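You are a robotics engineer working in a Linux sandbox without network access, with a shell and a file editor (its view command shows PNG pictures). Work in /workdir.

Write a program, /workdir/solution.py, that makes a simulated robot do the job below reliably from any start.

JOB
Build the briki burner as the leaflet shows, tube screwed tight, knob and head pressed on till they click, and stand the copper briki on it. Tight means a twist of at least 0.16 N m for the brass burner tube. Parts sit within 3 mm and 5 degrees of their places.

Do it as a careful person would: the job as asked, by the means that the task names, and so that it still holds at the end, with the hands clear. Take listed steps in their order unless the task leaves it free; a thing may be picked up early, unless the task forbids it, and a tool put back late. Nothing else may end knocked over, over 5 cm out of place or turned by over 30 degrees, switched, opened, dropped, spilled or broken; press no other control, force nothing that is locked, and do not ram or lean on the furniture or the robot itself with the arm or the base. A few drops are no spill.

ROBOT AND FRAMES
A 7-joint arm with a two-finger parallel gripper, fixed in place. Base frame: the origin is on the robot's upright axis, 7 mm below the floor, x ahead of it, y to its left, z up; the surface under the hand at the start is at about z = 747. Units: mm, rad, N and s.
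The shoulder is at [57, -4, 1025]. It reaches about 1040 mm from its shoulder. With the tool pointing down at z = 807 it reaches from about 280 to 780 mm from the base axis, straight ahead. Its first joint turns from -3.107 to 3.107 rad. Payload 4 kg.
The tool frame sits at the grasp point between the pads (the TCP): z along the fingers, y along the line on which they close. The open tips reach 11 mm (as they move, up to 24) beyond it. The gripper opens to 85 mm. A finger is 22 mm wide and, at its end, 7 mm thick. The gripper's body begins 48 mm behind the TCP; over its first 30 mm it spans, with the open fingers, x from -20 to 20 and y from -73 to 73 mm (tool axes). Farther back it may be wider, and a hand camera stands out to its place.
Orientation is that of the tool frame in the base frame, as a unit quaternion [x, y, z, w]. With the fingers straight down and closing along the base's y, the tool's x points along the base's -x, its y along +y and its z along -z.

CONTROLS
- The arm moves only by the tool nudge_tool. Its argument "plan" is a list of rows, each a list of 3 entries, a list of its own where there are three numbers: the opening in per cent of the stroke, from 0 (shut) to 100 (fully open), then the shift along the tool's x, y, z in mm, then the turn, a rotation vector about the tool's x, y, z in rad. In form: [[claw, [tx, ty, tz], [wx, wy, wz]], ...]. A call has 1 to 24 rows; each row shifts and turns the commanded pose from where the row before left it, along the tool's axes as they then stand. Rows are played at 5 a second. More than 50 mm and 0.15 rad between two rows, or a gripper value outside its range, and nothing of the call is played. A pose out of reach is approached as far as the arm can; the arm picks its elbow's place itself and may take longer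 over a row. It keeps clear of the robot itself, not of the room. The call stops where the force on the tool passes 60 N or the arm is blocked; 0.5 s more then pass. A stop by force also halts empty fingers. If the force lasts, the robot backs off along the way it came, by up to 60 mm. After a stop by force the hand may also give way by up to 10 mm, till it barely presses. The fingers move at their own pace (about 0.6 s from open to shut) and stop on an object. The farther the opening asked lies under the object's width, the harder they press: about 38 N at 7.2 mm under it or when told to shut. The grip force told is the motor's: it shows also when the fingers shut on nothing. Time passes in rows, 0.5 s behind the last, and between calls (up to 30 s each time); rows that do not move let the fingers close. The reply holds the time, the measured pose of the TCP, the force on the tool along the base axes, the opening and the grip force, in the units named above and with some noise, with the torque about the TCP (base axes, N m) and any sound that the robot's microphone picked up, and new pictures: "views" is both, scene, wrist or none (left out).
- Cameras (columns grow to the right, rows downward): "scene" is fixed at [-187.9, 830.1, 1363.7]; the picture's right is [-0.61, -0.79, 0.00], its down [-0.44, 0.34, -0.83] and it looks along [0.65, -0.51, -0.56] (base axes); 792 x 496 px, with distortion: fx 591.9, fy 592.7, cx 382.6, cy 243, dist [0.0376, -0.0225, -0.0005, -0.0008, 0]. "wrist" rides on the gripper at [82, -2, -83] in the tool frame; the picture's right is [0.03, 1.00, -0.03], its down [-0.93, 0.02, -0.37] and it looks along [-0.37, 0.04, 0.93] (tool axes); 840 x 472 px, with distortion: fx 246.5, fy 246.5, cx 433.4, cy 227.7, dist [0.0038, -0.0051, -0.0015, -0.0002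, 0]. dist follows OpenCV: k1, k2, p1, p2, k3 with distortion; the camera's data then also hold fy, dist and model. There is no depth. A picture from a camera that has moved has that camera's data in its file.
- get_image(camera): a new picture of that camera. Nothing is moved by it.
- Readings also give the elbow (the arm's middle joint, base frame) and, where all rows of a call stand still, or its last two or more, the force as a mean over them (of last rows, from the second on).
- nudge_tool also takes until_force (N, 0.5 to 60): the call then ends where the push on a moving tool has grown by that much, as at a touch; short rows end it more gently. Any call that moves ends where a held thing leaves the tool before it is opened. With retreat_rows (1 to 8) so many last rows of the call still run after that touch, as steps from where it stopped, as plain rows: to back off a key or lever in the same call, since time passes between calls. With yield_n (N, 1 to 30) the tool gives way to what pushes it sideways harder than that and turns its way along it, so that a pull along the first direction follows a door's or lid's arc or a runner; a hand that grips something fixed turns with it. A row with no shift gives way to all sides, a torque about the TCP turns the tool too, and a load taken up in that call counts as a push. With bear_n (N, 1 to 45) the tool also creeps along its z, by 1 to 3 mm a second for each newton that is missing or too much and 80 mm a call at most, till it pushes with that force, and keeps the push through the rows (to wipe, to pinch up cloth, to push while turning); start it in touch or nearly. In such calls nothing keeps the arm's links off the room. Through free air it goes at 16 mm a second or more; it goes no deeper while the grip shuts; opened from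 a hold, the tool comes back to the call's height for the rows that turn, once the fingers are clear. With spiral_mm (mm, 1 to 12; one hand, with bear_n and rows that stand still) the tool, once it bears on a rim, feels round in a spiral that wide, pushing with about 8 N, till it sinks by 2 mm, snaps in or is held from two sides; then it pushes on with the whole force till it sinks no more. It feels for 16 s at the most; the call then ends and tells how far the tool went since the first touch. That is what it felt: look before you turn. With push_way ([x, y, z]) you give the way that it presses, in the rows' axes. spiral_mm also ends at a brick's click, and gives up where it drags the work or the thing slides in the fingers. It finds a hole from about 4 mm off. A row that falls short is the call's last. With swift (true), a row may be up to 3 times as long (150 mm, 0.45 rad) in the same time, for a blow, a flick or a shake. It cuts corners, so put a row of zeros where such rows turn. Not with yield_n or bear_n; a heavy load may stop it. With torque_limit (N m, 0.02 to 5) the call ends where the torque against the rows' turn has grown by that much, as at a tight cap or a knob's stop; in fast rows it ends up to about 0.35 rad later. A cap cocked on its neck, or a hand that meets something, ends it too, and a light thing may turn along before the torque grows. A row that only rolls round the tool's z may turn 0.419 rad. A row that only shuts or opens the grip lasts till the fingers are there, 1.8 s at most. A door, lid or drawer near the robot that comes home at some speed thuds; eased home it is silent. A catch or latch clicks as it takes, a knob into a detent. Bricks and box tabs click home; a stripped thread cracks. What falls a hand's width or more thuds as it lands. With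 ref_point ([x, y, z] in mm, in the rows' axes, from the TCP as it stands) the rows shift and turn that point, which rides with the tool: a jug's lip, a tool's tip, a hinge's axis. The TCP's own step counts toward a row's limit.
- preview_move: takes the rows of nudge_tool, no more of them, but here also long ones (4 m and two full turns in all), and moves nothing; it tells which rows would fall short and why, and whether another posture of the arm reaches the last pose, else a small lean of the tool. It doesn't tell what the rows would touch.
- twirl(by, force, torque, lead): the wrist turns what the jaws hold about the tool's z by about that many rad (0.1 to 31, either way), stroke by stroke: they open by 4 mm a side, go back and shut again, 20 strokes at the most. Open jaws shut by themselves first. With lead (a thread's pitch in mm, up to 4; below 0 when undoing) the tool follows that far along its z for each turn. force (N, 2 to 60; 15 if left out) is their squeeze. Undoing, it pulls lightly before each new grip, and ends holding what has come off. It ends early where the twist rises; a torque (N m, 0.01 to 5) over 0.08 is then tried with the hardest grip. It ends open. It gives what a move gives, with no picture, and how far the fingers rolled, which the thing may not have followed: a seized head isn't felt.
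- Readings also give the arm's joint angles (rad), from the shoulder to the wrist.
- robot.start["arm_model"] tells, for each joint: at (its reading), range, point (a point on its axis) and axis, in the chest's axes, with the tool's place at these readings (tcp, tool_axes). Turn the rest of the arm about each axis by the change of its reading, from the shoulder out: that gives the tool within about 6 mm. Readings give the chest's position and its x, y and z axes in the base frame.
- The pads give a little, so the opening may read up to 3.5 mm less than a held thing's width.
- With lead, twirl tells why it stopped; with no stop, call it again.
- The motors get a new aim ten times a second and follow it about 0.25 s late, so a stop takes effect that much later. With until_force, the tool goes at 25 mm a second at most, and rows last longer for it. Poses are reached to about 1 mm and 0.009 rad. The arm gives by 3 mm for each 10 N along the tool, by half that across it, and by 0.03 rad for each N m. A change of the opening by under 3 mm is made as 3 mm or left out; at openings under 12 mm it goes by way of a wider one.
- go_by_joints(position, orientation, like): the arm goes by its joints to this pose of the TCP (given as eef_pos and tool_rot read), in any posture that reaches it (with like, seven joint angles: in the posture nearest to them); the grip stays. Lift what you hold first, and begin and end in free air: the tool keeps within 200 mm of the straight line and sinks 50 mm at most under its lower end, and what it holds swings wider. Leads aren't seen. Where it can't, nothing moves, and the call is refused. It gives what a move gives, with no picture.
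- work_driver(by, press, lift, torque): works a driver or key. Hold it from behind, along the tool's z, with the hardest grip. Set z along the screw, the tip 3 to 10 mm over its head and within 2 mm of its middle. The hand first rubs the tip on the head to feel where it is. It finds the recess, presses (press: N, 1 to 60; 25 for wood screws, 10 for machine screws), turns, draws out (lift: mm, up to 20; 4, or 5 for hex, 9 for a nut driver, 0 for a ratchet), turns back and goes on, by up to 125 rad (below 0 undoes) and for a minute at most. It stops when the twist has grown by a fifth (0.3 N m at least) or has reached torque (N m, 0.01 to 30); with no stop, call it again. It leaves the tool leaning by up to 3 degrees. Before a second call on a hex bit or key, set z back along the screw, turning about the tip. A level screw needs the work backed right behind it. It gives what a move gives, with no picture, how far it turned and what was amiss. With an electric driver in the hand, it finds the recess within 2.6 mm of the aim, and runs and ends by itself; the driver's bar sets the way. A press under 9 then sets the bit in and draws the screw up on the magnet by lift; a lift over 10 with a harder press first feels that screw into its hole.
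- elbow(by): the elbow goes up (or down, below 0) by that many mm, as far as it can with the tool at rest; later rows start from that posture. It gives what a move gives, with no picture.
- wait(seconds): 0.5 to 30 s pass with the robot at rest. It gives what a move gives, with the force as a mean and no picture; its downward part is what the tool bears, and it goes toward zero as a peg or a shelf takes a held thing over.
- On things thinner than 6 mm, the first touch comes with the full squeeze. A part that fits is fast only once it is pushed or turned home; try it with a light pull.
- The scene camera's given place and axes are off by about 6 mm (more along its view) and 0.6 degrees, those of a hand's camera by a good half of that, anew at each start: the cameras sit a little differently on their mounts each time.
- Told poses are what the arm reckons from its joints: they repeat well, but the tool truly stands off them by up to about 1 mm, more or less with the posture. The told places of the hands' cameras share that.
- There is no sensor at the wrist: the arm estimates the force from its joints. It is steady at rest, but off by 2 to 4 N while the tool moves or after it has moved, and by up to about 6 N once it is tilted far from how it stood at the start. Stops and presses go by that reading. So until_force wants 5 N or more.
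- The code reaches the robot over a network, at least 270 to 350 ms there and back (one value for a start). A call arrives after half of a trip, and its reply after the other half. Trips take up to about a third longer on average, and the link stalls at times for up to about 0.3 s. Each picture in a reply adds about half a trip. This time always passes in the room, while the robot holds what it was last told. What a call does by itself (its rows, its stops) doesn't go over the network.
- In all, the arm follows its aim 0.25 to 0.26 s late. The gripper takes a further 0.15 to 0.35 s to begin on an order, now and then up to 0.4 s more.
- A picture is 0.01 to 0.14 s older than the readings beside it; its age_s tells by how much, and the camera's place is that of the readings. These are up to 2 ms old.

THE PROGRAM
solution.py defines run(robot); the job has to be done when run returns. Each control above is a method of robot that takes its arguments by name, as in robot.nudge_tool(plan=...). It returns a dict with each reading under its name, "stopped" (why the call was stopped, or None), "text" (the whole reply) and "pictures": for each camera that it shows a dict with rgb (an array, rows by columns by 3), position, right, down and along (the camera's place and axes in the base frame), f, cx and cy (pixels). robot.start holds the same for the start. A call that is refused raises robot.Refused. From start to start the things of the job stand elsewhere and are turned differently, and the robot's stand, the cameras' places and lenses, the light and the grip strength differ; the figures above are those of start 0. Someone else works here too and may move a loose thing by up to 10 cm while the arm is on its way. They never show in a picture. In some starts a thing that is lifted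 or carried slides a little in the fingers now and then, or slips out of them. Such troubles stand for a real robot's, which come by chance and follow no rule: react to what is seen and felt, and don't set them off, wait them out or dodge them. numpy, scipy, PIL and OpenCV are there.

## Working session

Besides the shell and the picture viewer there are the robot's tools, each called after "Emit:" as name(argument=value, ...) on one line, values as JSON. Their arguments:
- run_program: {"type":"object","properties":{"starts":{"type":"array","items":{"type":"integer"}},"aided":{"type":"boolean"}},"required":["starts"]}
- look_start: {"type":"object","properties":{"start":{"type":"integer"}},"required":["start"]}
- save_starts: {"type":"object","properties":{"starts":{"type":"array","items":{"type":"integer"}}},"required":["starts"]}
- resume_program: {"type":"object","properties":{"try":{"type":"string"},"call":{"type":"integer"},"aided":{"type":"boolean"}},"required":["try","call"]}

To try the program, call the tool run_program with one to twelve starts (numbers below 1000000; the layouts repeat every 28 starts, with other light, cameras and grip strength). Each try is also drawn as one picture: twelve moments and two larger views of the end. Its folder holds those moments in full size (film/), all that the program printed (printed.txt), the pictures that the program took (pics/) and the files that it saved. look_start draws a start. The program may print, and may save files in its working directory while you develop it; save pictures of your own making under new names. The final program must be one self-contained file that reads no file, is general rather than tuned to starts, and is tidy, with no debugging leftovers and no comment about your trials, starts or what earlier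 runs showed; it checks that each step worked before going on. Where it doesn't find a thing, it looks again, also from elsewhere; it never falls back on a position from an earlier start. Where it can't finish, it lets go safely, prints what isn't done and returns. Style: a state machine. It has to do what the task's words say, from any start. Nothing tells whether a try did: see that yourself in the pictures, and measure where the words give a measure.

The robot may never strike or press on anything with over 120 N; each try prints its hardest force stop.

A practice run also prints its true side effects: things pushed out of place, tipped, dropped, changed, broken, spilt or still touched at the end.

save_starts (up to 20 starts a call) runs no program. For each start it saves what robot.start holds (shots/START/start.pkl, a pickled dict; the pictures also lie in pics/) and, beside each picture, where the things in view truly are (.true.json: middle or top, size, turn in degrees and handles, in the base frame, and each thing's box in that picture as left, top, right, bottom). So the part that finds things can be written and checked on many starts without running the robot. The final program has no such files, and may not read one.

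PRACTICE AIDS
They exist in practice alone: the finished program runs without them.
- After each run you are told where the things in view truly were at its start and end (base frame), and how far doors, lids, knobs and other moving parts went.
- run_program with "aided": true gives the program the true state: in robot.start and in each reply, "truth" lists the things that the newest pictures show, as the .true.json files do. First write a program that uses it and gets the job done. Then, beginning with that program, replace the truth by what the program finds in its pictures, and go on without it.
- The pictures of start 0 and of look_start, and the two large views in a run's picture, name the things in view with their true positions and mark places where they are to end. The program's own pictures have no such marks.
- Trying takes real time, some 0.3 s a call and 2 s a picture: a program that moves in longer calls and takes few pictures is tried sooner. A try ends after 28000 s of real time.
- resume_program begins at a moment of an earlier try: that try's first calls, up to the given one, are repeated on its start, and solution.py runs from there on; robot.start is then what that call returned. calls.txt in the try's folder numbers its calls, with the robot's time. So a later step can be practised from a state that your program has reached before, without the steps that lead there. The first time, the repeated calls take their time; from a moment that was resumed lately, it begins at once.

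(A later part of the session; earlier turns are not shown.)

```bash
cd /workdir && cat src/d_fit.py src/e_find.py
```

```text
# ---------------------------------------------------------------- pictures

def log_colours(rgb):
    """Red over green, blue over green and brightness, as logarithms."""
    level = np.log(np.maximum(rgb, 0) + 8.0)
    return np.stack([level[..., 0] - level[..., 1], level[..., 2] - level[..., 1], level.mean(-1)], -1)


def ramp(value, none, full):
    return np.clip((value - none) / (full - none), 0, 1)


# Each paint: how well log colours, taken against the table's, match it; and the way they change into it.
PAINTS = {
    "table": (lambda r, b, v: ramp(abs(r), 0.085, 0.045) * ramp(abs(b), 0.17, 0.09), (0, 0, 0)),
    "slate": (lambda r, b, v: ramp(b - r, 0.1, 0.18) * ramp(b - r, 0.75, 0.6), (0, 0, 0)),
    "blue": (lambda r, b, v: ramp(b - r, 0.3, 0.6), (-0.5, 1, 0)),
    "brass": (lambda r, b, v: ramp(r - b + 0.3 * np.maximum(v, 0), 0.3, 0.65), (1, -0.4, 0.1)),
    "black": (lambda r, b, v: ramp(r, 0.04, 0.1) * ramp(b, -0.5, -0.25) * ramp(v, 0.25, -0.1), (0.5, 0.3, -1)),
    "steel": (lambda r, b, v: ramp(r, 0.02, 0.07) * ramp(b, -0.1, 0) * ramp(v, -0.1, 0.15), (0.7, 0.5, 0.6)),
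    "wood": (lambda r, b, v: ramp(r - b, 0.15, 0.3) * ramp(b, -0.6, -0.4) * ramp(v, -0.6, -0.3), (1, -0.3, 0.5)),
    "copper": (lambda r, b, v: ramp(r, 0.07, 0.14) * ramp(v - r, 0.35, 0.05), (1, -0.2, -0.1)),
}
# Highlights outshine the outlines of these, so only their redness is gone by.
GLEAMING = ("brass", "copper")


def mean_of(arrays):
    return np.concatenate([[0.0], *arrays]).mean()


def hull(points):
    """Indices of the convex hull of 2D points; the inside lies to the left of its edges."""
    return cv2.convexHull(points.astype(np.float32), returnPoints=False)[:, 0]


def depth_within(polygon, points):
    """How far points lie inside a convex polygon; below 0 they are outside."""
    edge = np.roll(polygon, -1, 0) - polygon
    inward = unit(np.c_[-edge[:, 1], edge[:, 0]])
    return (points @ inward.T - (polygon * inward).sum(1)).min(-1)


class View:
    """A picture and its camera. mount is the shared correction of the hand camera's given place."""

    FIELD = 1.45

    def __init__(self, picture, mount=None, tool=None, opening=None):
        self.image = cv2.GaussianBlur(picture["rgb"].astype(np.float32), (0, 0), 0.7)
        self.size = np.array(self.image.shape[1::-1])
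        self.focal = np.array([picture["f"], picture.get("fy", picture["f"])])
        self.middle = np.array([picture["cx"], picture["cy"]])
        self.distortion = np.array(picture.get("dist", np.zeros(5)), float)
        self.given = Pose(picture["position"], np.column_stack([picture[k] for k in ("right", "down", "along")]))
        self.mount = np.zeros(6) if mount is None else mount
        self.tool = tool
        self.beside_fingers = self.uncovered([tool(solid) for solid in finger_solids(opening)] if tool else [], 3)

    @property
    def camera(self):
        return self.given @ Pose(self.mount[:3], turn(self.mount[3:]))

    def flat(self, points):
        """Where points fall on the plane one unit before the lens."""
        local = self.camera.inverse()(points)
        return local[..., :2] / np.maximum(local[..., 2:], 1.0)

    def pixels_of(self, flat):
        k1, k2, p1, p2, _ = self.distortion
        x, y = flat[..., 0], flat[..., 1]
        r = np.minimum(x * x + y * y, self.FIELD ** 2)
        gain = 1 + k1 * r + k2 * r * r
        return self.middle + self.focal * np.stack([x * gain + 2 * p1 * x * y + p2 * (r + 2 * x * x),
                                                    y * gain + 2 * p2 * x * y + p1 * (r + 2 * y * y)], -1)

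    def project(self, points):
        return self.pixels_of(self.flat(points))

    def uncovered(self, solids, margin):
        """A mask of the pixels that these solids leave free."""
        mask = np.ones(self.image.shape[:2], np.uint8)
        for solid in solids:
            flat = self.flat(solid)
            outline = [self.pixels_of(flat[hull(flat)]).astype(np.int32)]
            cv2.fillPoly(mask, outline, 0)
            cv2.polylines(mask, outline, True, 0, 2 * margin)
        return mask

    def shows(self, points, screens=()):
        """Which points are in the picture and not covered by the fingers or by the screens."""
        flat = self.flat(points)
        pixels = self.pixels_of(flat)
        inside = (norm(flat) < self.FIELD) & ((pixels > 4) & (pixels < self.size - 5)).all(-1)
        index = np.where(inside[..., None], pixels, 0).astype(int)
        mask = self.beside_fingers & self.uncovered(screens, 3) if len(screens) else self.beside_fingers
        return inside & (mask[index[..., 1], index[..., 0]] > 0)

    def sample(self, pixels, image=None):
        pixels = pixels.astype(np.float32)
        return cv2.remap(self.image if image is None else image, pixels[..., 0], pixels[..., 1],
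                         cv2.INTER_LINEAR, borderMode=cv2.BORDER_REPLICATE)

    def table_colour(self):
        colours = log_colours(self.image[::4, ::4]).reshape(-1, 3)
        green = colours[(colours[:, 0] < 0.03) & (colours[:, 0] + colours[:, 1] < -0.15) & (colours[:, 2] > 3.7)]
        if not len(green):
            return np.median(colours, 0)
        return np.median(green[green[:, 1] < np.percentile(green[:, 1], 12) + 0.1], 0)

    def colours(self, pixels):
        """The log colours at rows of pixels, taken against the table's."""
        return log_colours(self.sample(pixels)) - self.table_colour

    def painted(self, pixels, paint):
        return PAINTS[paint][0](*np.moveaxis(self.colours(pixels), -1, 0))

    def paint_on(self, points, paint, screens):
        """How well each of the points that are shown matches a paint."""
        return self.painted(self.project(points)[None], paint)[0][self.shows(points, screens)]

    def table_round(self, points):
        """How well the picture matches the table just outside the outline of points."""
        points = points[hull(self.flat(points))]
        pixels = self.project(points)
        return self.painted((pixels + 5 * unit(pixels - pixels.mean(0)))[None], "table")[0][self.shows(points)]


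class Edges:
    """Points on the edges of a shape that one view shows, and where the picture has those edges."""

    STEP = 0.25

    def __init__(self, view, shape, pose, screens):
        self.view, self.paint = view, shape.paint
        flats = [view.flat(solid) for solid in shape.at(pose)]
        corners = [hull(flat) for flat in flats]
        loops = [(solid[index], 0, True) for solid, index in zip(shape.solids, corners)]
        if (view.camera.p - pose.p) @ pose.axis > 0:
            loops += [(loop[::-1], sign, False) for loop, sign in shape.marks if loop[0, 2] > 0]
        else:
            loops += [(loop, sign, False) for loop, sign in shape.marks if loop[0, 2] == 0]
        floor = pose(shape.corners)[:, 2].min() + shape.floor
        found = [np.zeros((0, 7))]
        for number, (loop, sign, outline) in enumerate(loops):
            points, normals = self.along(loop, pose)
            keep = np.ones(len(points), bool)
            if outline:
                keep = pose(points)[:, 2] > floor
                beyond = view.flat(pose(points)) + normals * 1.5 / view.focal[0]
                for other, (flat, index) in enumerate(zip(flats, corners)):
                    if other != number:
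                        keep &= depth_within(flat[index], beyond) < 0
            found.append(np.c_[points, normals, np.tile([sign, outline], (len(points), 1))][keep])
        found = np.vstack(found)
        self.expected = len(found)
        found = found[view.shows(pose(found[:, :3]), screens)]
        self.points, self.normals, self.signs, self.outline = found[:, :3], found[:, 3:5], found[:, 5:6], found[:, 6:]
        self.pixels = view.project(pose(self.points))

    def along(self, loop, pose):
        """Points about 3 pixels apart along a loop, with their outward normals in the picture."""
        closed = np.vstack([loop, loop[:1]])
        legs = np.diff(self.view.flat(pose(closed)), axis=0) * self.view.focal
        run = np.r_[0, np.cumsum(norm(legs))]
        count = int(np.clip(run[-1] / 3, 8, 160))
        at = (np.arange(count) + 0.5) * run[-1] / count
        leg = np.searchsorted(run, at) - 1
        share = (at - run[leg]) / (run[leg + 1] - run[leg])
        return closed[leg] + share[:, None] * (closed[leg + 1] - closed[leg]), unit(legs[leg][:, ::-1] * [1, -1])

    def strengths(self, reach, by_tone):
        """Offsets along the normals, and how strong an edge of the right kind lies at each."""
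        offsets = np.arange(-reach - 0.75, reach + 0.8, self.STEP)
        lines = self.pixels[:, None] + self.normals[:, None] * offsets[:, None]
        aside = self.normals[:, None, ::-1] * [1, -1]
        rgb = sum(self.view.sample(lines + k * aside) for k in (-1, 0, 1)) / 3
        change = (rgb[:, 6:] - rgb[:, :-6]) / (rgb.mean((1, 2), keepdims=True) + 20)
        of_mark = np.where(self.signs == 0, norm(change), 1.7 * self.signs * change[..., 0])
        tone = log_colours(rgb) @ PAINTS[self.paint][1]
        inward = tone[:, :-6] - tone[:, 6:]
        if by_tone:
            of_outline = 2 * inward
        elif self.paint in GLEAMING:
            of_outline = 4 * (change[..., 1] - change[..., 0])
        else:
            of_outline = norm(change) * (inward > 0)
        return offsets[3:-3], np.where(self.outline, of_outline, of_mark)

    def match(self, slide, reach):
        """Slides the whole pattern to where it fits best, then takes the best edge within reach of each point."""
        offsets, strength = self.strengths(slide + reach, by_tone=slide > 0)
        centre = np.zeros(len(self.points))
        if slide:
            shifts = np.mgrid[-slide:slide + 1, -slide:slide + 1].reshape(2, -1).T
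            shifts = shifts[norm(shifts) <= slide]
            index = np.rint((self.normals @ shifts.T - offsets[0]) / self.STEP).astype(int)
            score = np.take_along_axis(np.tanh(strength / 0.4), index, 1).mean(0)
            centre = self.normals @ shifts[np.argmax(score * (1 - 0.15 * norm(shifts) / slide))]
        strength = np.where(abs(offsets - centre[:, None]) <= reach, strength, 0)
        peak = strength.max(1, keepdims=True)
        near_peak = abs(offsets - offsets[strength.argmax(1)][:, None]) <= 1
        weight = np.maximum(strength - 0.75 * peak, 1e-9) * near_peak
        self.offsets = (weight * offsets).sum(1) / weight.sum(1)
        self.seen = peak[:, 0] > 0.06

    def misses(self, pose):
        """How many pixels each seen edge lies from where the pose puts it."""
        moved = self.view.project(pose(self.points)) - self.pixels
        return ((moved * self.normals).sum(1) - self.offsets)[self.seen]


class Fit:
    """Fits a shape to views. place turns parameters into a pose; spread tells how far each may stray from 0.

    quality is the share of the visible edge points that the pictures bear out,
    count is their number, and shown their share of all edge points.
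    inside tells how well the thing has its paint, outside how much bare table is seen round it.
    """

    def __init__(self, views, shape, place, spread, slide=10, screens=()):
        spread = np.array(spread, float)
        values = np.zeros(len(spread))
        for slide, reach in ((slide, 4), (slide // 2, 3), (0, 2), (0, 1.5)):
            edges = self.edges(views, shape, place(values * spread), screens, slide, reach)
            if edges:
                values = self.solve(edges, place, values, spread, reach / 3)
        self.values = values * spread
        self.pose = place(self.values)
        edges = self.edges(views, shape, self.pose, screens, 0, 3.5)
        self.count = sum(len(e.points) for e in edges)
        self.shown = self.count / max(1, sum(e.expected for e in edges))
        self.quality = sum((e.seen & (abs(e.offsets) < 1.1)).sum() for e in edges) / max(self.count, 12)
        self.inside = mean_of(e.view.paint_on(self.pose(shape.probes), shape.paint, screens) for e in edges)
        self.outside = mean_of(e.view.table_round(self.pose(shape.corners)) for e in edges)

    @staticmethod
    def edges(views, shape, pose, screens, slide, reach):
        edges = [Edges(view, shape, pose, screens) for view in views]
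        edges = [e for e in edges if len(e.points) >= 6]
        for e in edges:
            e.match(slide, reach)
        return edges

    @staticmethod
    def solve(edges, place, values, spread, softness):
        def residuals(values):
            pose = place(values * spread)
            miss = np.concatenate([e.misses(pose) for e in edges]) / softness
            return np.r_[np.sign(miss) * np.sqrt(np.log1p(miss ** 2)), values]

        return least_squares(residuals, values, method="lm", max_nfev=15 * (len(values) + 1)).x


# ---------------------------------------------------------------- finding things

def level(pose):
    """Parameters for a fit: a shift, then a turn about the upright."""
    return lambda values: Pose(pose.p + values[:3], about_z(values[3]) @ pose.R)


def any_way(pose, pivot):
    """Parameters for a fit: a shift, then a turn about a pivot."""
    return lambda values: pose.turned(turn(values[3:]), pivot) + values[:3]


def paint_share(views, points, paint):
    """How well the views that show them match a paint at rows of points."""
    total = weight = 0
    for view in views:
        shown = view.shows(points)
        total = total + shown * view.painted(view.project(points), paint)
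        weight = weight + shown
    return total / (weight + 0.1)


def grid(centre, reach, step):
    offsets = np.arange(-reach, reach + step / 2, step)
    return centre + offsets[:, None, None] * X + offsets[None, :, None] * Y


def blobs(views, paint, centre, reach, radius, count):
    """The places round centre, at its height, where a patch of a paint stands out best."""
    step = float(np.clip(radius / 4, 3, 8))
    points = grid(centre, reach + 2 * radius, step)
    share = paint_share(views, points, paint)
    table = paint_share(views, points, "table")
    inner, outer = 0.5 * radius / step, 1.2 * radius / step
    score = ((ndimage.gaussian_filter(share, inner) - 0.8 * ndimage.gaussian_filter(share, outer))
             * ramp(ndimage.gaussian_filter(table, outer), 0.05, 0.4))
    peaks = ((score == ndimage.maximum_filter(score, 2 * int(radius / step) + 1)) & (score > 0.08)
             & (norm(points - centre) < reach))
    return points[peaks][np.argsort(-score[peaks])[:count]]


def nearest_views(views, point, count=3):
    showing = [view for view in views if view.shows(point + ring(15, 0, 6)).all()]
    return sorted(showing, key=lambda view: norm(view.camera.p - point))[:count]


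def best_overlap(views, shape, rest, spot, radius, yaws):
    """The pose near a spot in which a resting shape is best covered by its paint."""
    probes = rest(shape.probes)
    middle = probes.mean(0) * [1, 1, 0]
    places = grid(spot, 0.6 * radius, 0.15 * radius).reshape(-1, 3)
    turned = np.array([(probes - middle) @ about_z(yaw).T for yaw in yaws])
    points = (places[:, None, None] + turned).reshape(-1, len(probes), 3)
    score = paint_share(views, points, shape.paint).mean(1).reshape(len(places), len(yaws))
    place, yaw = np.unravel_index(np.argmax(score - 0.02 * norm(places - spot)[:, None] / radius), score.shape)
    return Pose(places[place], about_z(yaws[yaw])) @ (rest + -middle)


def search(views, shape, rest, centre, reach, is_round, rise=0.0):
    """Fits of a shape resting on the table within reach of centre, which lies on the table."""
    probes = rest(shape.probes)
    radius = np.sqrt(ConvexHull(probes[:, :2]).volume / np.pi) + 1
    height = np.percentile(probes[:, 2], 60) * Z
    length, width = np.ptp(probes[:, :2], axis=0)
    all_round = np.arange(0, TAU, TAU / 36).reshape(2 if length > 1.5 * width else 9, -1)
    sectors = [[bearing(centre)]] if is_round else all_round
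    fits = []
    for spot in blobs(views, shape.paint, centre + height, reach, radius, 8 if reach > 250 else 4):
        near = nearest_views(views, spot)
        if not near:
            continue
        for yaws in sectors:
            guess = best_overlap(near, shape, rest, spot - height, radius, yaws)
            fits.append(Fit(near, shape, level(guess), (10, 10, rise, 0 if is_round else 0.3), 6))
    return fits


def search_propped(views, shape, centre, reach, known):
    """Fits of a shape in any pose near centre, from where in space all views have its paint.

    known: points on other things, where it can't be.
    """
    step, rng = 3.0, np.random.default_rng(0)
    cells = grid(centre, reach, step)[:, :, None] + np.arange(0, 150, step)[:, None] * Z
    rows = cells.reshape(len(cells), -1, 3)
    fields = []
    for view in views:
        paint = view.painted(view.project(rows), shape.paint).reshape(cells.shape[:3])
        fields.append(np.where(view.shows(cells), paint - ndimage.gaussian_filter(paint, (7, 7, 0)), 0.2))
    is_free = cKDTree(known).query(cells, distance_upper_bound=6)[0] > 6
    field = ndimage.gaussian_filter(np.min(fields, 0).clip(0) * is_free, 0.7)
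    middle = shape.probes.mean(0)

    def rated(places, turns):
        points = places[:, None] + (shape.probes - middle) @ turns.transpose(0, 2, 1)
        return ndimage.map_coordinates(field, ((points - cells[0, 0, 0]) / step).T, order=1).mean(0)

    places = rng.choice(cells[field >= 0.5 * field.max()], 8192)
    turns = Rotation.random(len(places), random_state=0).as_matrix()
    score = rated(places, turns)
    for stride in np.geomspace(1, 0.15, 10):
        for _ in range(int(6 / stride)):
            moved = places + rng.normal(0, 6 * stride, places.shape)
            turned = turn(rng.normal(0, 0.4 * stride, places.shape)) @ turns
            trial = rated(moved, turned)
            better = trial > score
            places[better], turns[better], score[better] = moved[better], turned[better], trial[better]
        order = np.argsort(-score)
        unlike = np.unique(np.rint(np.c_[places / 30, turns[..., 0], turns[..., 2]])[order], True, axis=0)[1]
        best = order[np.sort(unlike)[:len(score) // 2 + 8]]
        places, turns, score = places[best], turns[best], score[best]
    return [Fit(views, shape, any_way(Pose(place - R @ middle, R), place), (5, 5, 8, 0.2, 0.2, 0.2), 4)
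            for place, R in zip(places, turns)]


def face_tank(views, pose, scale):
    """Turns a tank's pose so that its sockets and its stem are where the views have them."""
    yaws = np.arange(0, TAU, TAU / 240)
    rims = np.vstack([socket(oblong(16.7, 10.4, SOCKET_TOP)) for socket in SOCKETS])
    holes = np.vstack([socket(oblong(6, 1, SOCKET_TOP)) for socket in SOCKETS])
    score = 0
    for points, weights in ((rims, (1, -1, 1)), (holes, (0, 0, -1)), (STEM + ring(4, 1, 6), (1, -1, 0))):
        turned = np.array([Pose(pose.p, about_z(yaw))(scale * points) for yaw in yaws])
        for view in views:
            values = view.colours(view.project(turned)) @ weights
            score = score + ((values - np.median(values)) * view.shows(turned)).mean(1)
    return Pose(pose.p, about_z(yaws[np.argmax(score)]))


def face_briki(views, pose, scale):
    """Turns a briki's pose so that its handle is where the views have a warm-coloured streak, if they have one."""
    yaws = np.arange(0, TAU, TAU / 360)
    score = np.zeros(len(yaws))
    for start, end, aside, weights in (((36, 0, 66), (46, 0, 73), 6, (1, -1, 0.5)),
                                       ((46, 0, 73), (68, 0, 83), 6, (2, -2, 1)),
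                                       ((76, 0, 86), (120, 0, 102), 11, (2, 0, 0))):
        lines = [scale * (np.linspace(start, end, 8) + side * aside * Y) for side in (0, -1, 1)]
        turned = [np.array([Pose(pose.p, about_z(yaw))(line) for yaw in yaws]) for line in lines]
        for view in views:
            middle, left, right = (view.colours(view.project(points)) @ weights for points in turned)
            score += (np.maximum(middle - np.maximum(left, right), 0) * view.shows(turned[0])).mean(1)
    return Pose(pose.p, about_z(yaws[np.argmax(score)])) if score.max() > 0.8 else pose


def calibrate(views, guess, scale, rise):
    """Finds the tank's pose and scale, and corrects the hand camera's mount, from views all round the tank.

    rise tells how far off the guess may be in height.
    """
    drum, sockets = SHAPES["drum"].scaled(scale), SHAPES["sockets"].scaled(scale)
    edges, poses = [], []
    for view in views:
        fit = max((Fit([view], drum, level(guess + up * Z), (20, 20, 20, 0), slide=14) for up in (-20, 0, 20)),
                  key=lambda fit: fit.quality * fit.inside)
        fit = Fit([view], sockets, level(face_tank([view], fit.pose, scale)), (10, 10, 10, 0.1), slide=4)
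        if fit.quality > 0.6 and fit.shown > 0.5:
            edges += Fit.edges([view], sockets, fit.pose, (), 0, 1.5)
            poses.append(fit.pose)
    if len(edges) < 3:
        raise Setback("the tank's sockets were not made out")
    mount, start = views[0].mount, Pose(guess.p, poses[0].R)

    def place(values):
        mount[:] = values[5:]
        return Pose(start.p + values[:3], about_z(values[3]) @ start.R * (1 + values[4]))

    spread = np.array([30, 30, rise, 0.3, 0.1, 4, 4, 4, 0.006, 0.006, 0.006])
    values = np.zeros(len(spread))
    for softness in (10, 2, 0.5):
        values = Fit.solve(edges, place, values, spread, softness)
    edges = Fit.edges([e.view for e in edges], sockets, place(values * spread), (), 0, 2.5)
    values = Fit.solve(edges, place, values, spread, 0.5) * spread
    pose = place(values)
    agreement = [(abs(e.misses(pose)) < 1).sum() / len(e.points) for e in edges]
    dbg('calib', len(edges), np.array(agreement), mount[:3], mount[3:] * 1000, pose.p, scale * (1 + values[4]))
    if min(agreement) < 0.5:
        mount[:] = 0
        raise Setback("the views of the tank do not agree")
    return Pose(pose.p, about_z(pose.yaw)), scale * (1 + values[4])


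def filled(mask):
    """The convex hull of a mask."""
    whole = np.zeros(mask.shape, np.uint8)
    if mask.any():
        cv2.fillConvexPoly(whole, cv2.convexHull(cv2.findNonZero(mask.astype(np.uint8))), 1)
    return whole > 0


def largest(mask):
    labels, _ = ndimage.label(mask)
    return mask & (labels == np.argmax(np.bincount(labels.ravel(), mask.ravel())))


class Clutter:
    """Heights of everything on the work table and its neighbour that is no part of the job."""

    CELL, TALL = 5.0, 300.0
    GLASS_RADIUS, GLASS_HEIGHT = 38.5, 92.0

    def __init__(self, views, centre, known):
        self.cells = grid(centre, 750, self.CELL)
        pixels = [view.project(self.cells) for view in views]
        shown = [view.shows(self.cells) for view in views]
        green, slate = ([ndimage.binary_opening(seen & (view.painted(at, paint) > 0.5))
                        for view, at, seen in zip(views, pixels, shown)] for paint in ("table", "slate"))
        self.table = filled(largest(np.any(green, 0)))
        neighbour = filled(largest(np.any(slate, 0) & ~self.table))
        bare = [g & self.table | b & neighbour for g, b in zip(green, slate)]
        open_to_view = np.any([view.shows(self.cells, known) for view in views], 0)
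        taken = open_to_view & ~np.any(bare, 0)
        self.elbow_room = self.CELL * ndimage.distance_transform_edt(self.table & ~ndimage.binary_opening(taken))
        self.to_edge = self.CELL * ndimage.distance_transform_edt(self.table)
        limit = self.easel_heights(taken)
        taken = ndimage.binary_opening(taken & (self.table | neighbour), np.ones((4, 4)))
        self.heights = taken * np.minimum(self.carved(views, bare), limit)
        for glass in self.glasses(views, centre, known):
            under = norm((self.cells - glass)[..., :2]) < self.GLASS_RADIUS + 4
            if (open_to_view & (self.table | neighbour))[under].mean() > 0.7:
                self.heights[under] = np.maximum(self.heights[under], self.GLASS_HEIGHT + 4)
        lowest = ndimage.minimum_filter(self.heights, 3)
        walls = [self.cells[(lowest <= z) & (self.heights > z)] + z * Z for z in np.arange(0, self.TALL, 10)]
        self.tree = cKDTree(np.vstack([*walls, (self.cells + self.heights[..., None] * Z)[self.heights > 0]]))

    def easel_heights(self, taken):
        """A bound on the heights: what is as wide as a leaflet's easel slopes up away from the robot."""
        wide = ndimage.distance_transform_edt(ndimage.distance_transform_edt(taken) < 16) < 24
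        index = np.indices(taken.shape)
        outward = np.moveaxis(unit(self.cells[..., :2]), -1, 0)
        behind = np.cumprod([ndimage.map_coordinates(taken, index - k * outward, order=0) for k in range(32)], 0)
        return np.where(wide, 40 + 1.7 * self.CELL * behind.sum(0), self.TALL)

    def carved(self, views, bare):
        """For each cell, the least height at which some view sees bare table behind it."""
        heights = np.full(self.table.shape, self.TALL)
        for view, mask in zip(views, bare):
            eye = view.camera.p - self.cells[0, 0]
            for z in np.arange(20, min(self.TALL, 0.8 * eye[2]), 10):
                gain = eye[2] / (eye[2] - z)
                behind = ndimage.affine_transform(mask, np.eye(2) * gain, eye[:2] / self.CELL * (1 - gain), order=0)
                heights[behind] = np.minimum(heights[behind], z + 10)
        return heights

    def glasses(self, views, centre, known):
        """Drinking glasses hide no table; they are found by edges that run round at the height of their rims."""
        points = grid(centre + self.GLASS_HEIGHT * Z, 600, 2.0)
        offsets = grid(np.zeros(3), 44, 2.0)
        rim = 1.0 * (abs(norm(offsets) - self.GLASS_RADIUS) < 3)
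        across = rim * np.exp(2j * np.arctan2(offsets[..., 1], offsets[..., 0]))
        total = weight = 0
        for view in views:
            red = np.log(view.sample(view.project(points))[..., 0] + 8)
            slope = np.gradient(red, axis=0) + 1j * np.gradient(red, axis=1)
            shown = view.shows(points, known) * np.exp(-(norm(points - view.camera.p) / 450) ** 2)
            total = total + shown * slope ** 2 / (abs(slope) ** 2 + 0.012 ** 2)
            weight = weight + shown
        score = ((cv2.filter2D(total.real, -1, across.real) + cv2.filter2D(total.imag, -1, across.imag))
                 / (cv2.filter2D(weight, -1, rim) + 0.2 * rim.sum()))
        return points[(score == ndimage.maximum_filter(score, 31)) & (score > 0.38)]

    def cell(self, point):
        index = np.rint((point - self.cells[0, 0])[:2] / self.CELL).astype(int)
        return tuple(np.clip(index, 0, len(self.table) - 1))
```

```bash
cd /workdir && cat src/f_bench.py src/g_grasp.py
```

```text
# ---------------------------------------------------------------- what is known of the bench

SUPPORTS = ["support 1", "support 2", "support 3"]
ROUND = ("knob", "tube", "shield", "head")


def kind_of(name):
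    return name.split()[0]


def is_round(kind, pose):
    """Whether a thing in this pose looks the same from all sides."""
    return kind in ROUND and abs(pose.axis[2]) > 0.99


def belief(fit):
    return fit.quality * fit.inside * fit.outside


class Bench:
    """The table's height, the scale of the set, and the place of each thing that is not in the hand.

    A place is the name of the thing's carrier, or None for the table, and its pose on that.
    """

    def __init__(self):
        self.centre = np.array([550.0, 330.0, 742.0])
        self.mount = np.zeros(6)
        self.places = {}
        self.clutter = None
        self.rescale(0.95)

    @property
    def table(self):
        return self.centre[2]

    def rescale(self, scale):
        self.scale = scale
        self.shapes = {kind: shape.scaled(scale) for kind, shape in SHAPES.items()}

    def sized(self, pose):
        return Pose(self.scale * pose.p, pose.R)

    def shape(self, name):
        return self.shapes[kind_of(name)]

    def below(self, point):
        return np.array([point[0], point[1], self.table])

    def pose_at(self, carrier, pose):
        return self.pose(carrier) @ pose if carrier else pose

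    def pose(self, name):
        return self.pose_at(*self.places[name])

    def carrier(self, name):
        return self.places[name][0]

    def put(self, name, pose, carrier=None):
        self.places[name] = carrier, self.pose(carrier).inverse() @ pose if carrier else pose

    def riders(self, carrier):
        return [name for name in self.places if self.carrier(name) == carrier]

    def is_vacant(self, carrier, pose, name):
        """Whether no other thing than the named one is at a place."""
        return all(norm(self.places[other][1].p - pose.p) > 12 for other in self.riders(carrier) if other != name)

    def host(self, name, pose):
        """The name of what a thing at this pose would be stuck in; None if it has room."""
        probes = pose(self.shape(name).probes)
        for other in self.riders(None):
            if other != name and self.shape(other).distance(self.pose(other).inverse()(probes)).min() < -2:
                return other
        return None

    def solids(self, names):
        return [solid for name in names for solid in self.shape(name).at(self.pose(name))]

    def skins(self, without):
        """Points on the surfaces of all things but the named ones."""
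        skins = [self.pose(name)(self.shape(name).skin) for name in self.places if name not in without]
        return np.vstack([np.zeros((0, 3)), *skins])

    def middle(self, name):
        return self.pose(name)(self.shape(name).probes.mean(0))

    def top(self, *names):
        return np.vstack(self.solids(names))[:, 2].max()

    def slots(self, lean):
        """The poses in which a support can stand in the block: for each slot, both ways round."""
        return [[self.sized(Pose([0, k * SLOT_PITCH, SLOT_FLOOR], about_z(yaw) @ about_y(lean)))
                 for yaw in (0, np.pi)] for k in (-1, 0, 1)]

    # ------------------------------------------------------------ measuring a thing where it was last seen

    def faced(self, name, views, pose):
        """The pose, with the handle put right if it is that of the briki standing up."""
        if name == "briki" and pose.tilt < 0.1:
            return face_briki(nearest_views(views, pose.p + 70 * Z), pose, self.scale)
        return pose

    def sight(self, name, view, screens=()):
        """Measures a thing where it was last seen; tells whether it is there."""
        pose, screens = self.faced(name, [view], self.pose(name)), [*screens, *self.solids(self.riders(name))]
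        if name == "tank":
            return self.sight_tank([view], screens, 0.01) > 0
        if self.carrier(name) == "block":
            return self.sight("block", view) and self.slotted([view], self.pose(name)) > 0.3
        turns = not is_round(kind_of(name), pose)
        for _ in range(3):
            fit = Fit([view], self.shape(name), level(pose), (4, 4, 0, 0.05 * turns), 8, screens)
            pose = fit.pose
            if norm(fit.values) < 4 or fit.inside < 0.3:
                break
        dbg('sight', name, fit.values, 'q %.2f in %.2f shown %.2f' % (fit.quality, fit.inside, fit.shown), err=(self, name, fit.pose))
        if fit.quality * fit.inside < {"block": 0.5, "head": 0.35}.get(name, 0.2):
            return False
        self.put(name, fit.pose, self.carrier(name))
        return True

    def sight_tank(self, views, screens, play):
        """Measures the tank by its sockets, with so much play in its turn; tells how many points bear it out.

        Where the sockets are hidden, the tank's outline tells whether it has stayed.
        """
        place = level(self.pose("tank"))
        fit = Fit(views, self.shapes["sockets"], place, (3, 3, 0, play), 5, screens)
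        dbg('tank', fit.values, 'q %.2f n %d shown %.2f' % (fit.quality, fit.count, fit.shown), err=(self, "tank", fit.pose))
        if fit.count < 20:
            fit = Fit(views, self.shapes["drum"], place, (5, 5, 0, 0), 5, screens)
            dbg('drum', fit.values, 'q %.2f n %d in %.2f' % (fit.quality, fit.count, fit.inside))
            return int(fit.quality * fit.inside > 0.25 and norm(fit.values) < 3)
        if fit.quality < 0.7:
            return 0
        self.put("tank", fit.pose)
        return fit.quality * fit.count

    def sight_seated(self, name, views):
        """How well views bear out a part on or just above its seat, from 0 to 1, and its pose."""
        kind, shape = kind_of(name), self.shape(name)
        if kind == "support":
            shape = shape.above(self.scale * (SOCKET_TOP - SOCKET_FLOOR + 5))
        spread = (4, 4, 0, 0.02) if kind == "briki" else (0.5, 0.5, 6, 0)
        fit = Fit(views, shape, level(self.faced(name, views, self.pose(name))), spread, 6)
        dbg('seated', name, fit.values, 'q %.2f in %.2f shown %.2f' % (fit.quality, fit.inside, fit.shown), len(views), err=(self, name, fit.pose))
        return fit.quality * fit.inside * (fit.shown > 0.3), fit.pose

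    def slotted(self, views, pose):
        """How well views bear out a support that stands in the block at this pose, or leans aside from it."""
        shape = self.shapes["support"].above(self.scale * (BLOCK_TOP - SLOT_FLOOR + 6))
        fits = [Fit(views, shape, level(pose @ Pose(R=turn(lean * X))), (1, 1, 1, 0.03), 3) for lean in (0, -0.06, 0.06)]
        return max(fit.quality * fit.inside for fit in fits)

    # ------------------------------------------------------------ searching

    def spot(self, name, views, centre, reach, screens=(), may_be_upset=True):
        """Searches views for a thing resting within reach of centre; tells how sure it is of it, from 0 to 1."""
        if name == "tank":
            return float(self.spot_tank(views, centre, reach, screens))
        kind, options = kind_of(name), []
        for number, rest in enumerate(RESTS[kind]):
            weight = 0.85 if number and kind in ("knob", "shield", "head") else 1
            for fit in search(views, self.shape(name), self.sized(rest), self.below(centre), reach, is_round(kind, rest)):
                is_nut = kind == "head" and not number and self.is_pierced(views, fit.pose)
                if belief(fit) > 0.25 and fit.shown > 0.6 and not is_nut and not self.host(name, fit.pose):
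                    options.append((weight * belief(fit), fit.pose))
            if options and not may_be_upset:
                break
        dbg('spot', name, [(p.p.round().tolist(), round(np.degrees(p.tilt)), round(float(b), 2)) for b, p in sorted(options, key=by_rating)[::-1][:3]], err=options and (self, name, max(options, key=by_rating)[1]))
        sureness, pose = max(options, key=by_rating, default=(0, None))
        if options:
            self.put(name, self.faced(name, views, pose))
        return sureness

    def spot_propped(self, name, views, centre):
        """Searches views for a long thing that leans or lies on another near centre; tells whether it is there."""
        views = nearest_views(views, centre, 4)
        if kind_of(name) not in ("support", "tube") or len(views) < 3:
            return False
        fits = search_propped(views, self.shape(name), self.below(centre), 170, self.skins([name]))
        sureness, pose = max(((fit.quality * fit.inside * (fit.shown > 0.7), fit.pose) for fit in fits), key=by_rating)
        dbg('propped', name, pose.p, round(np.degrees(pose.tilt)), '%.2f' % sureness, err=(self, name, pose))
        if sureness > 0.7:
            self.put(name, pose, self.host(name, pose) if pose.tilt < 0.2 else None)
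        return sureness > 0.7

    def spot_drum(self, views, centre, reach, rise):
        """Where the tank stands, but not how it is turned; rise tells how far off the table's height may be."""
        fits = search(views, self.shapes["drum"], Pose(), self.below(centre), reach, True, rise)
        best = max(fits, key=belief, default=None)
        dbg('spot drum', best and (best.pose.p, belief(best)))
        return Pose(self.below(best.pose.p)) if best and belief(best) > 0.1 else None

    def spot_tank(self, views, centre, reach, screens):
        found = self.spot_drum(views, centre, reach, 0)
        if not found:
            return False
        views, options = nearest_views(views, found.p + 70 * Z), []
        for pose in (Pose(found.p, self.pose("tank").R), face_tank(views, found, self.scale)):
            self.put("tank", pose)
            support = self.sight_tank(views, [*screens, *self.solids(self.riders("tank"))], 0.1)
            options.append((support * (0.8 if options else 1), self.pose("tank")))
        support, pose = max(options, key=by_rating)
        self.put("tank", pose)
        return support > 0

    def spot_supports(self, names, views):
        """Gives the names to the supports that stand in the block."""
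        views = nearest_views(views, self.middle("block") + 50 * Z)
        found = [max(((self.slotted(views, self.pose_at("block", pose)), pose) for pose in ways), key=by_rating)
                 for ways in self.slots(SLOT_LEAN)]
        dbg('slots', np.array([score for score, _ in found]))
        for name in self.riders("block"):
            del self.places[name]
        places = [("block", pose) for score, pose in sorted(found, key=by_rating, reverse=True) if score > 0.4]
        self.places.update(zip([name for name in names if name not in self.places], places))

    def is_pierced(self, views, pose):
        """Whether a round brass thing is dark in the middle, as a nut is."""
        top = pose.p + 18 * self.scale * Z
        dips = [np.median(view.colours(view.project(top + ring(8, 0, 12))[None])[..., 2])
                - view.colours(view.project(grid(top, 3, 1)))[..., 2].min() for view in nearest_views(views, top)]
        return bool(dips) and np.mean(dips) > 0.5


class Room:
    """Tells how near the robot comes to the things on the bench."""

    AMPLE = 30.0

    def __init__(self, bench, kinematics, without=()):
        self.table, self.kinematics = bench.table, kinematics
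        self.trees = [(cKDTree(bench.skins(without)), 0.0), (bench.clutter.tree, 6.0)]

    def gap(self, points, radii=0.0):
        bound = np.max(radii) + self.AMPLE + 6
        return min([self.AMPLE] + [(tree.query(points, distance_upper_bound=bound)[0] - radii).min() - doubt
                                   for tree, doubt in self.trees])

    def clearance(self, pose, opening):
        """The least gap round the hand and forearm; below 0 if they touch the table."""
        q = self.kinematics.postures(pose)[0]
        balls = hand_balls(round(opening))
        points = np.vstack([pose(balls[:, :3]), np.linspace(*self.kinematics.chain(q)[:2], 8)])
        radii = np.r_[balls[:, 3], np.full(8, 55)]
        if (points[:, 2] - radii).min() < self.table + 0.5:
            return -1.0
        return min(self.gap(points[pick], radii[pick]) for pick in (radii < 10, radii >= 10))

    def hardship(self, poses, opening):
        """A cost for taking the hand through poses; infinite if it can't be done."""
        slack = min(self.kinematics.slack(pose) for pose in poses)
        clearance = self.AMPLE
        for pose in poses:
            if slack < 0 or clearance < 2:
                break
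            clearance = min(clearance, self.clearance(pose, opening))
        if slack < 0 or clearance < 2:
            return np.inf
        roll = abs(self.kinematics.solve(poses[0])[6])
        return 2 * max(0, 0.35 - slack) + 5 / clearance - 5 / self.AMPLE + 0.05 * roll


# ---------------------------------------------------------------- grasps

class Grasp:
    """The pads' middle line runs through point along R's z, and the tips reach up to depth beyond it.

    point and R are in the frame of a part that stands at pose; the tips keep above the height floor.
    """

    def __init__(self, pose, floor, point, R, width, depth, least, play=18.0, cost=0.0):
        self.width, self.opening = width, min(STROKE, width + play)
        self.slant = np.arccos(np.clip(-R[2, 2], -1, 1))
        down = -(pose.R @ R)[2]
        lowest = pose(point)[2] - 11 * abs(down[0]) - (self.opening / 2 + 7.5) * abs(down[1])
        reach = min(depth, (lowest - floor) / max(down[2], 0.1))
        self.is_sound = reach >= least and down[2] > 0.5 and abs(down[1]) < (0.7 if width < 15 else 0.3)
        self.tool = Pose(point + R[:, 2] * (reach - tip_reach(width)), R)
        self.cost = cost + 0.3 * self.slant + 1.5 * abs(down[1]) + 0.7 * np.arccos(min(down[2], 1))


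def grasps_of(kind, pose, scale, table):
    """The ways to take a part that stands at pose, the best first."""
    def turned(yaws, slants):
        return [fingers_down(yaw) @ about_y(slant) for yaw in np.radians(yaws) for slant in np.radians(slants)]

    all_round, any_slant, s = np.arange(0, 360, 15), np.arange(-180, 180, 7.5), scale
    if kind == "support":
        holds = (((1, 0, 73), 14, 0), ((-2, 0, 84), 14, 0.5), ((0, 0, 73), 2, 1), ((0, 0, 45), 2, 1.5), ((0, 0, 20), 2, 2))
        found = [Grasp(pose, table + 1.5, s * np.array(point), R, SUPPORT_THICKNESS * s, depth, 8 - 7 * pose.tilt, 18, cost)
                 for R in turned((0, 180), any_slant) for point, depth, cost in holds]
        for R in turned((90, 270), any_slant):
            # One that lies flat is too thin for slanted pads, but for their lower corners.
            aside = 10 * np.sign((pose.R @ R)[2, 0].round(2)) * R[:, 0] * (abs(pose.R[2, 1]) > 0.9)
            holds = (((0, 0, 68), 12.7, 9, 1), ((0, 0, 68), 12.7, 0.5, 1.5), ((-14.75, 0, 91), 42.2, 9, 2),
                     ((0, 0, 25), 12.7, 9, 2.5))
            found += [Grasp(pose, table + 1, s * np.array(point) + aside, R, width * s, depth, 0, 14, cost)
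                      for point, width, depth, cost in holds]
    elif kind == "briki" and pose.tilt < 1:
        found = [Grasp(pose, table + 3, s * 77 * Z, R, 2 * BRIKI_RIM * s, 14, 8, 20, 0.5 * abs(R[1, 1]))
                 for R in turned(all_round, any_slant)]
    elif kind == "briki":
        found = [Grasp(pose, table + 3, s * 20 * Z, R, 77.5 * s, 12, 5) for R in turned(all_round, any_slant)]
    else:
        height, width, depth, least = {"knob": (12 * s, 27 * s, 7, 0), "head": (15.5 * s, 35.8 * s, 10, 3),
                                       "shield": (11 * s, 80.6 * s, 8, 0),
                                       "tube": (16 * s + 15.5, 21.2 * s, 9, -2)}[kind]
        if pose.tilt > 3:
            height, width = 4 * s, width - 2.6 * s * (kind == "head")
        yaws = all_round if abs(pose.axis[2]) > 0.9 else np.add.outer((0, 180), np.arange(-16, 17, 4)).ravel()
        found = [Grasp(pose, table + 1.5, height * Z, R, width, depth, least) for R in turned(yaws, any_slant)]
    return sorted((grasp for grasp in found if grasp.is_sound), key=lambda grasp: grasp.cost)


def cheapest(options, hardship, enough=0.0):
    """Of (cost, option) pairs in rising order, the one with the least cost plus hardship, or with little enough."""
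    least, best = np.inf, None
    for cost, option in options:
        if least <= max(cost, enough):
            break
        total = cost + hardship(option)
        if total < least:
            least, best = total, option
    return least, best
```

```bash
cd /workdir && cat src/h_hand.py
```

```text
# ---------------------------------------------------------------- going about and looking

def aimed(target, yaw, slant, distance):
    """The tool's pose that has the hand camera looking at target."""
    R = fingers_down(yaw) @ about_y(slant)
    return Pose(target - R @ (CAMERA_IN_TOOL + distance * about_y(-0.3)[:, 2]), R)


class Hand:
    """Takes the hand about the bench clear of everything, and keeps the bench's places up to date."""

    SURVEY = ((38, 520), (10, 520), (12, 720), (36, 720), (60, 720), (66, 520))

    def __init__(self, robot, bench):
        self.robot, self.bench = robot, bench
        self.arm = Arm(robot)
        self.kinematics = self.arm.kinematics
        self.load = None
        self.hold = None

    def room(self, *without):
        return Room(self.bench, self.kinematics, without)

    def carried(self):
        return self.arm.pose @ self.hold

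    def take(self, name, grasp):
        """Notes that a thing is in the fingers, which have centred it between them."""
        hold = self.arm.pose.inverse() @ self.bench.pose(name)
        self.load, self.hold = name, hold + -hold(grasp.tool.p)[1] * Y
        del self.bench.places[name]

    def leave(self, place):
        """Notes that what was in the fingers is now at a place."""
        if self.load:
            self.bench.places[self.load] = place
        self.load = None

    def screens(self):
        return self.bench.shape(self.load).at(self.carried()) if self.load else []

    def look(self):
        picture = self.robot.get_image(camera="wrist")["pictures"]["wrist"]
        dbg(truth_of=self)
        return View(picture, self.bench.mount, self.arm.pose, self.arm.width)

    def travel(self, goal):
        """Goes to the goal: straight if it is near, else up, across by the joints, and down."""
        arm, kinematics, room = self.arm, self.kinematics, self.room()
        load = self.hold(self.bench.shape(self.load).skin[::4]) if self.load else np.zeros((1, 3))

        def is_clear(poses, margin):
            return all(min(room.clearance(pose, arm.width), room.gap(pose(load)),
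                           pose(load)[:, 2].min() - room.table) > margin for pose in poses)

        def can_swing(first, last, margin):
            way = np.linspace(first, last, int(abs((last - first) * [6, 6, 3, 4, 3, 3, 1]).max() / 0.15) + 2)
            return kinematics.leeway(last) > -0.1 and is_clear((kinematics.chain(q)[2] for q in way), margin)

        here = arm.aim
        twist = turn_of(here.R.T @ goal.R)
        line = [Pose(here.p + t * (goal.p - here.p), here.R @ turn(t * twist)) for t in np.linspace(0.1, 1, 10)]
        posture = kinematics.nearest(goal, arm.joints)
        if (norm(twist) < 0.4 and abs(posture - arm.joints).max() < 0.7 and posture[5] * arm.joints[5] > 0
                and kinematics.leeway(posture) >= 0 and is_clear(line, 10)):
            arm.move(goal)
            return
        for height in min(here.p[2], goal.p[2]) + np.arange(0, 400, 20):
            start, end = (kinematics.raised(pose, max(0, height - pose.p[2])) for pose in (here, goal))
            last = kinematics.nearest(end, kinematics.solve(goal))
            if not can_swing(kinematics.nearest(start, arm.joints), last, 18):
                continue
            arm.move(start)
            if not can_swing(arm.joints, last, 12):
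                continue
            try:
                for q in kinematics.legs(arm.joints, last)[:-1]:
                    arm.swing(kinematics.chain(q)[2], q)
                arm.swing(end, last)
            except Refusal:
                here = arm.aim
                continue
            arm.move(goal)
            return
        raise Setback("there is no clear way for the hand")

    def free_spots(self, name):
        """(cost, spot) for some bare places within easy reach; near a thing and far from the table's edge is best."""
        bench, clutter, room = self.bench, self.bench.clutter, self.room(name)
        near = bench.below(self.carried().p if self.load else bench.pose(name).p)
        options = []
        for radius, angle in itertools.product(range(420, 730, 30), np.radians(np.arange(5, 70, 3))):
            spot = bench.below(self.kinematics.shoulder + radius * heading(angle))
            gap, cell = room.gap([spot + 25 * Z], 50), clutter.cell(spot)
            if gap > 0 and clutter.elbow_room[cell] > 40:
                cost = norm(spot - near) / 400 + (room.AMPLE - gap) / 50 + ramp(clutter.to_edge[cell], 160, 40)
                options.append((cost, spot))
        apart = []
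        for cost, spot in sorted(options, key=by_rating):
            if all(norm(spot - other) > 55 for _, other in apart):
                apart.append((cost, spot))
        return apart[:10]

    def pressing(self, points, room):
        """The best pose that has the shut finger tips on one of the (cost, point) options."""
        options = []
        for (cost, point), yaw, slant in itertools.product(points, np.arange(-3, 3.1, 0.5), (0, 0.15, 0.3)):
            R = fingers_down(self.arm.pose.yaw + yaw) @ about_y(slant)
            tip = [-9 * (slant > 0), 0, tip_reach(0)]
            options.append((cost + 0.1 * abs(yaw) + 8 * slant, Pose(point - R @ tip, R)))
        pose = cheapest(sorted(options, key=by_rating),
                        lambda pose: room.hardship([pose + 4 * Z, pose + 35 * Z], 0))[1]
        if pose is None:
            raise Setback("there is no room for the fingers")
        return pose

    def touch_table(self):
        """The height of the table, by feel."""
        arm = self.arm
        touch = self.pressing(self.free_spots("tank"), self.room())
        arm.grip(0)
        self.travel(touch + 20 * Z)
        if not arm.feel(touch + -12 * Z, 6) or abs(arm.pose.p[2] - touch.p[2]) > 7:
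            raise Setback("the table was not felt where it was seen")
        height = arm.pose.p[2] - touch.p[2] + self.bench.table
        arm.rise(40)
        return height

    def viewpoint(self, target, distance, turn_by=0.0, slant=0.3):
        """A free pose that looks at target about as asked."""
        room, yaw = self.room(), self.kinematics.outward(target) + turn_by
        changes = sorted(itertools.product((0, 0.4, -0.4, 0.8, -0.8), (0, 0.15, -0.15, 0.3, -0.3), (0, 40, 80, 160)),
                         key=lambda change: abs(np.array(change)) @ [1, 2, 0.01])
        for more_yaw, more_slant, farther in changes:
            pose = self.kinematics.raised(aimed(target, yaw + more_yaw, slant + more_slant, distance + farther), 0)
            if self.kinematics.slack(pose) >= 0 and room.clearance(pose, self.arm.width) > 22:
                return pose
        raise Setback("there is no free place to look from")

    def look_at(self, target, distance, turn_by=0.0, slant=0.3):
        self.travel(self.viewpoint(target, distance, turn_by, slant))
        return self.look()

    def survey(self, offset=0):
        """Views of the whole bench from high above it."""
        arm, views = self.arm, []
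        rise = self.bench.table + 330 - arm.pose.p[2]
        if rise > 10:
            arm.move(self.kinematics.raised(arm.pose, rise))
        for angle, radius in self.SURVEY:
            yaw = np.radians(angle + offset)
            target = self.bench.below(self.kinematics.shoulder + radius * heading(yaw))
            pose = aimed(target, yaw, 0.3 if radius < 600 else 0.45, 440)
            arm.swing(pose, self.kinematics.solve(pose))
            views.append(self.look())
        return views

    def looks_round(self, name):
        """Views of a thing's place from above, then from one side after another."""
        for distance, turn_by, slant in ((260, 0, 0.3), (280, 1.2, 0), (280, -1.2, 0), (400, 0, 0.5)):
            yield self.look_at(self.bench.middle(name), distance + (90 if self.load else 0), turn_by, slant)

    def confirm(self, name):
        """The pose of a part on its seat, once the views together bear it out; None if they don't."""
        views = []
        for view in itertools.chain([self.look()], self.looks_round(name)):
            views.append(view)
            sureness, pose = self.bench.sight_seated(name, views)
            if sureness > (0.65, 0.6, 0.55, 0.55, 0.52)[len(views) - 1] and len(views) > 2 * (name == "briki"):
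                return pose
        return None

    def find(self, name):
        """Looks for a thing round its last place till it is sure of it; tells whether it is there."""
        bench, views, centre = self.bench, [], self.bench.middle(name)
        for view in self.looks_round(name):
            views.append(view)
            sureness = bench.spot(name, views[-1:] if self.load else views, bench.middle(name), 200, self.screens())
            if sureness < 0.5 and bench.spot_propped(name, views, centre):
                return True
            if sureness > (0.7, 0.5, 0.35, 0)[len(views) - 1]:
                return True
        return False

    def sight(self, name):
        """Measures a thing from where the hand is; tells whether it is still in its place."""
        view = self.look()
        if self.load == "tube":
            self.follow_slide(view)
        return self.bench.sight(name, view, self.screens())

    def follow_slide(self, view):
        """Notes how far what is in the fingers has slid down in them."""
        pose, shape = self.carried(), self.bench.shape(self.load)
        fits = [Fit([view], shape, level(pose + -slide * Z), (0.3, 0.3, 5, 0), 4) for slide in range(0, 41, 5)]
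        sureness, seen = max(((fit.quality * fit.inside, fit.pose) for fit in fits), key=by_rating)
        dbg('slide %.1f %.2f' % (pose.p[2] - seen.p[2], sureness))
        if sureness > 0.45 and pose.p[2] - seen.p[2] > 2:
            self.hold = self.arm.pose.inverse() @ seen
```

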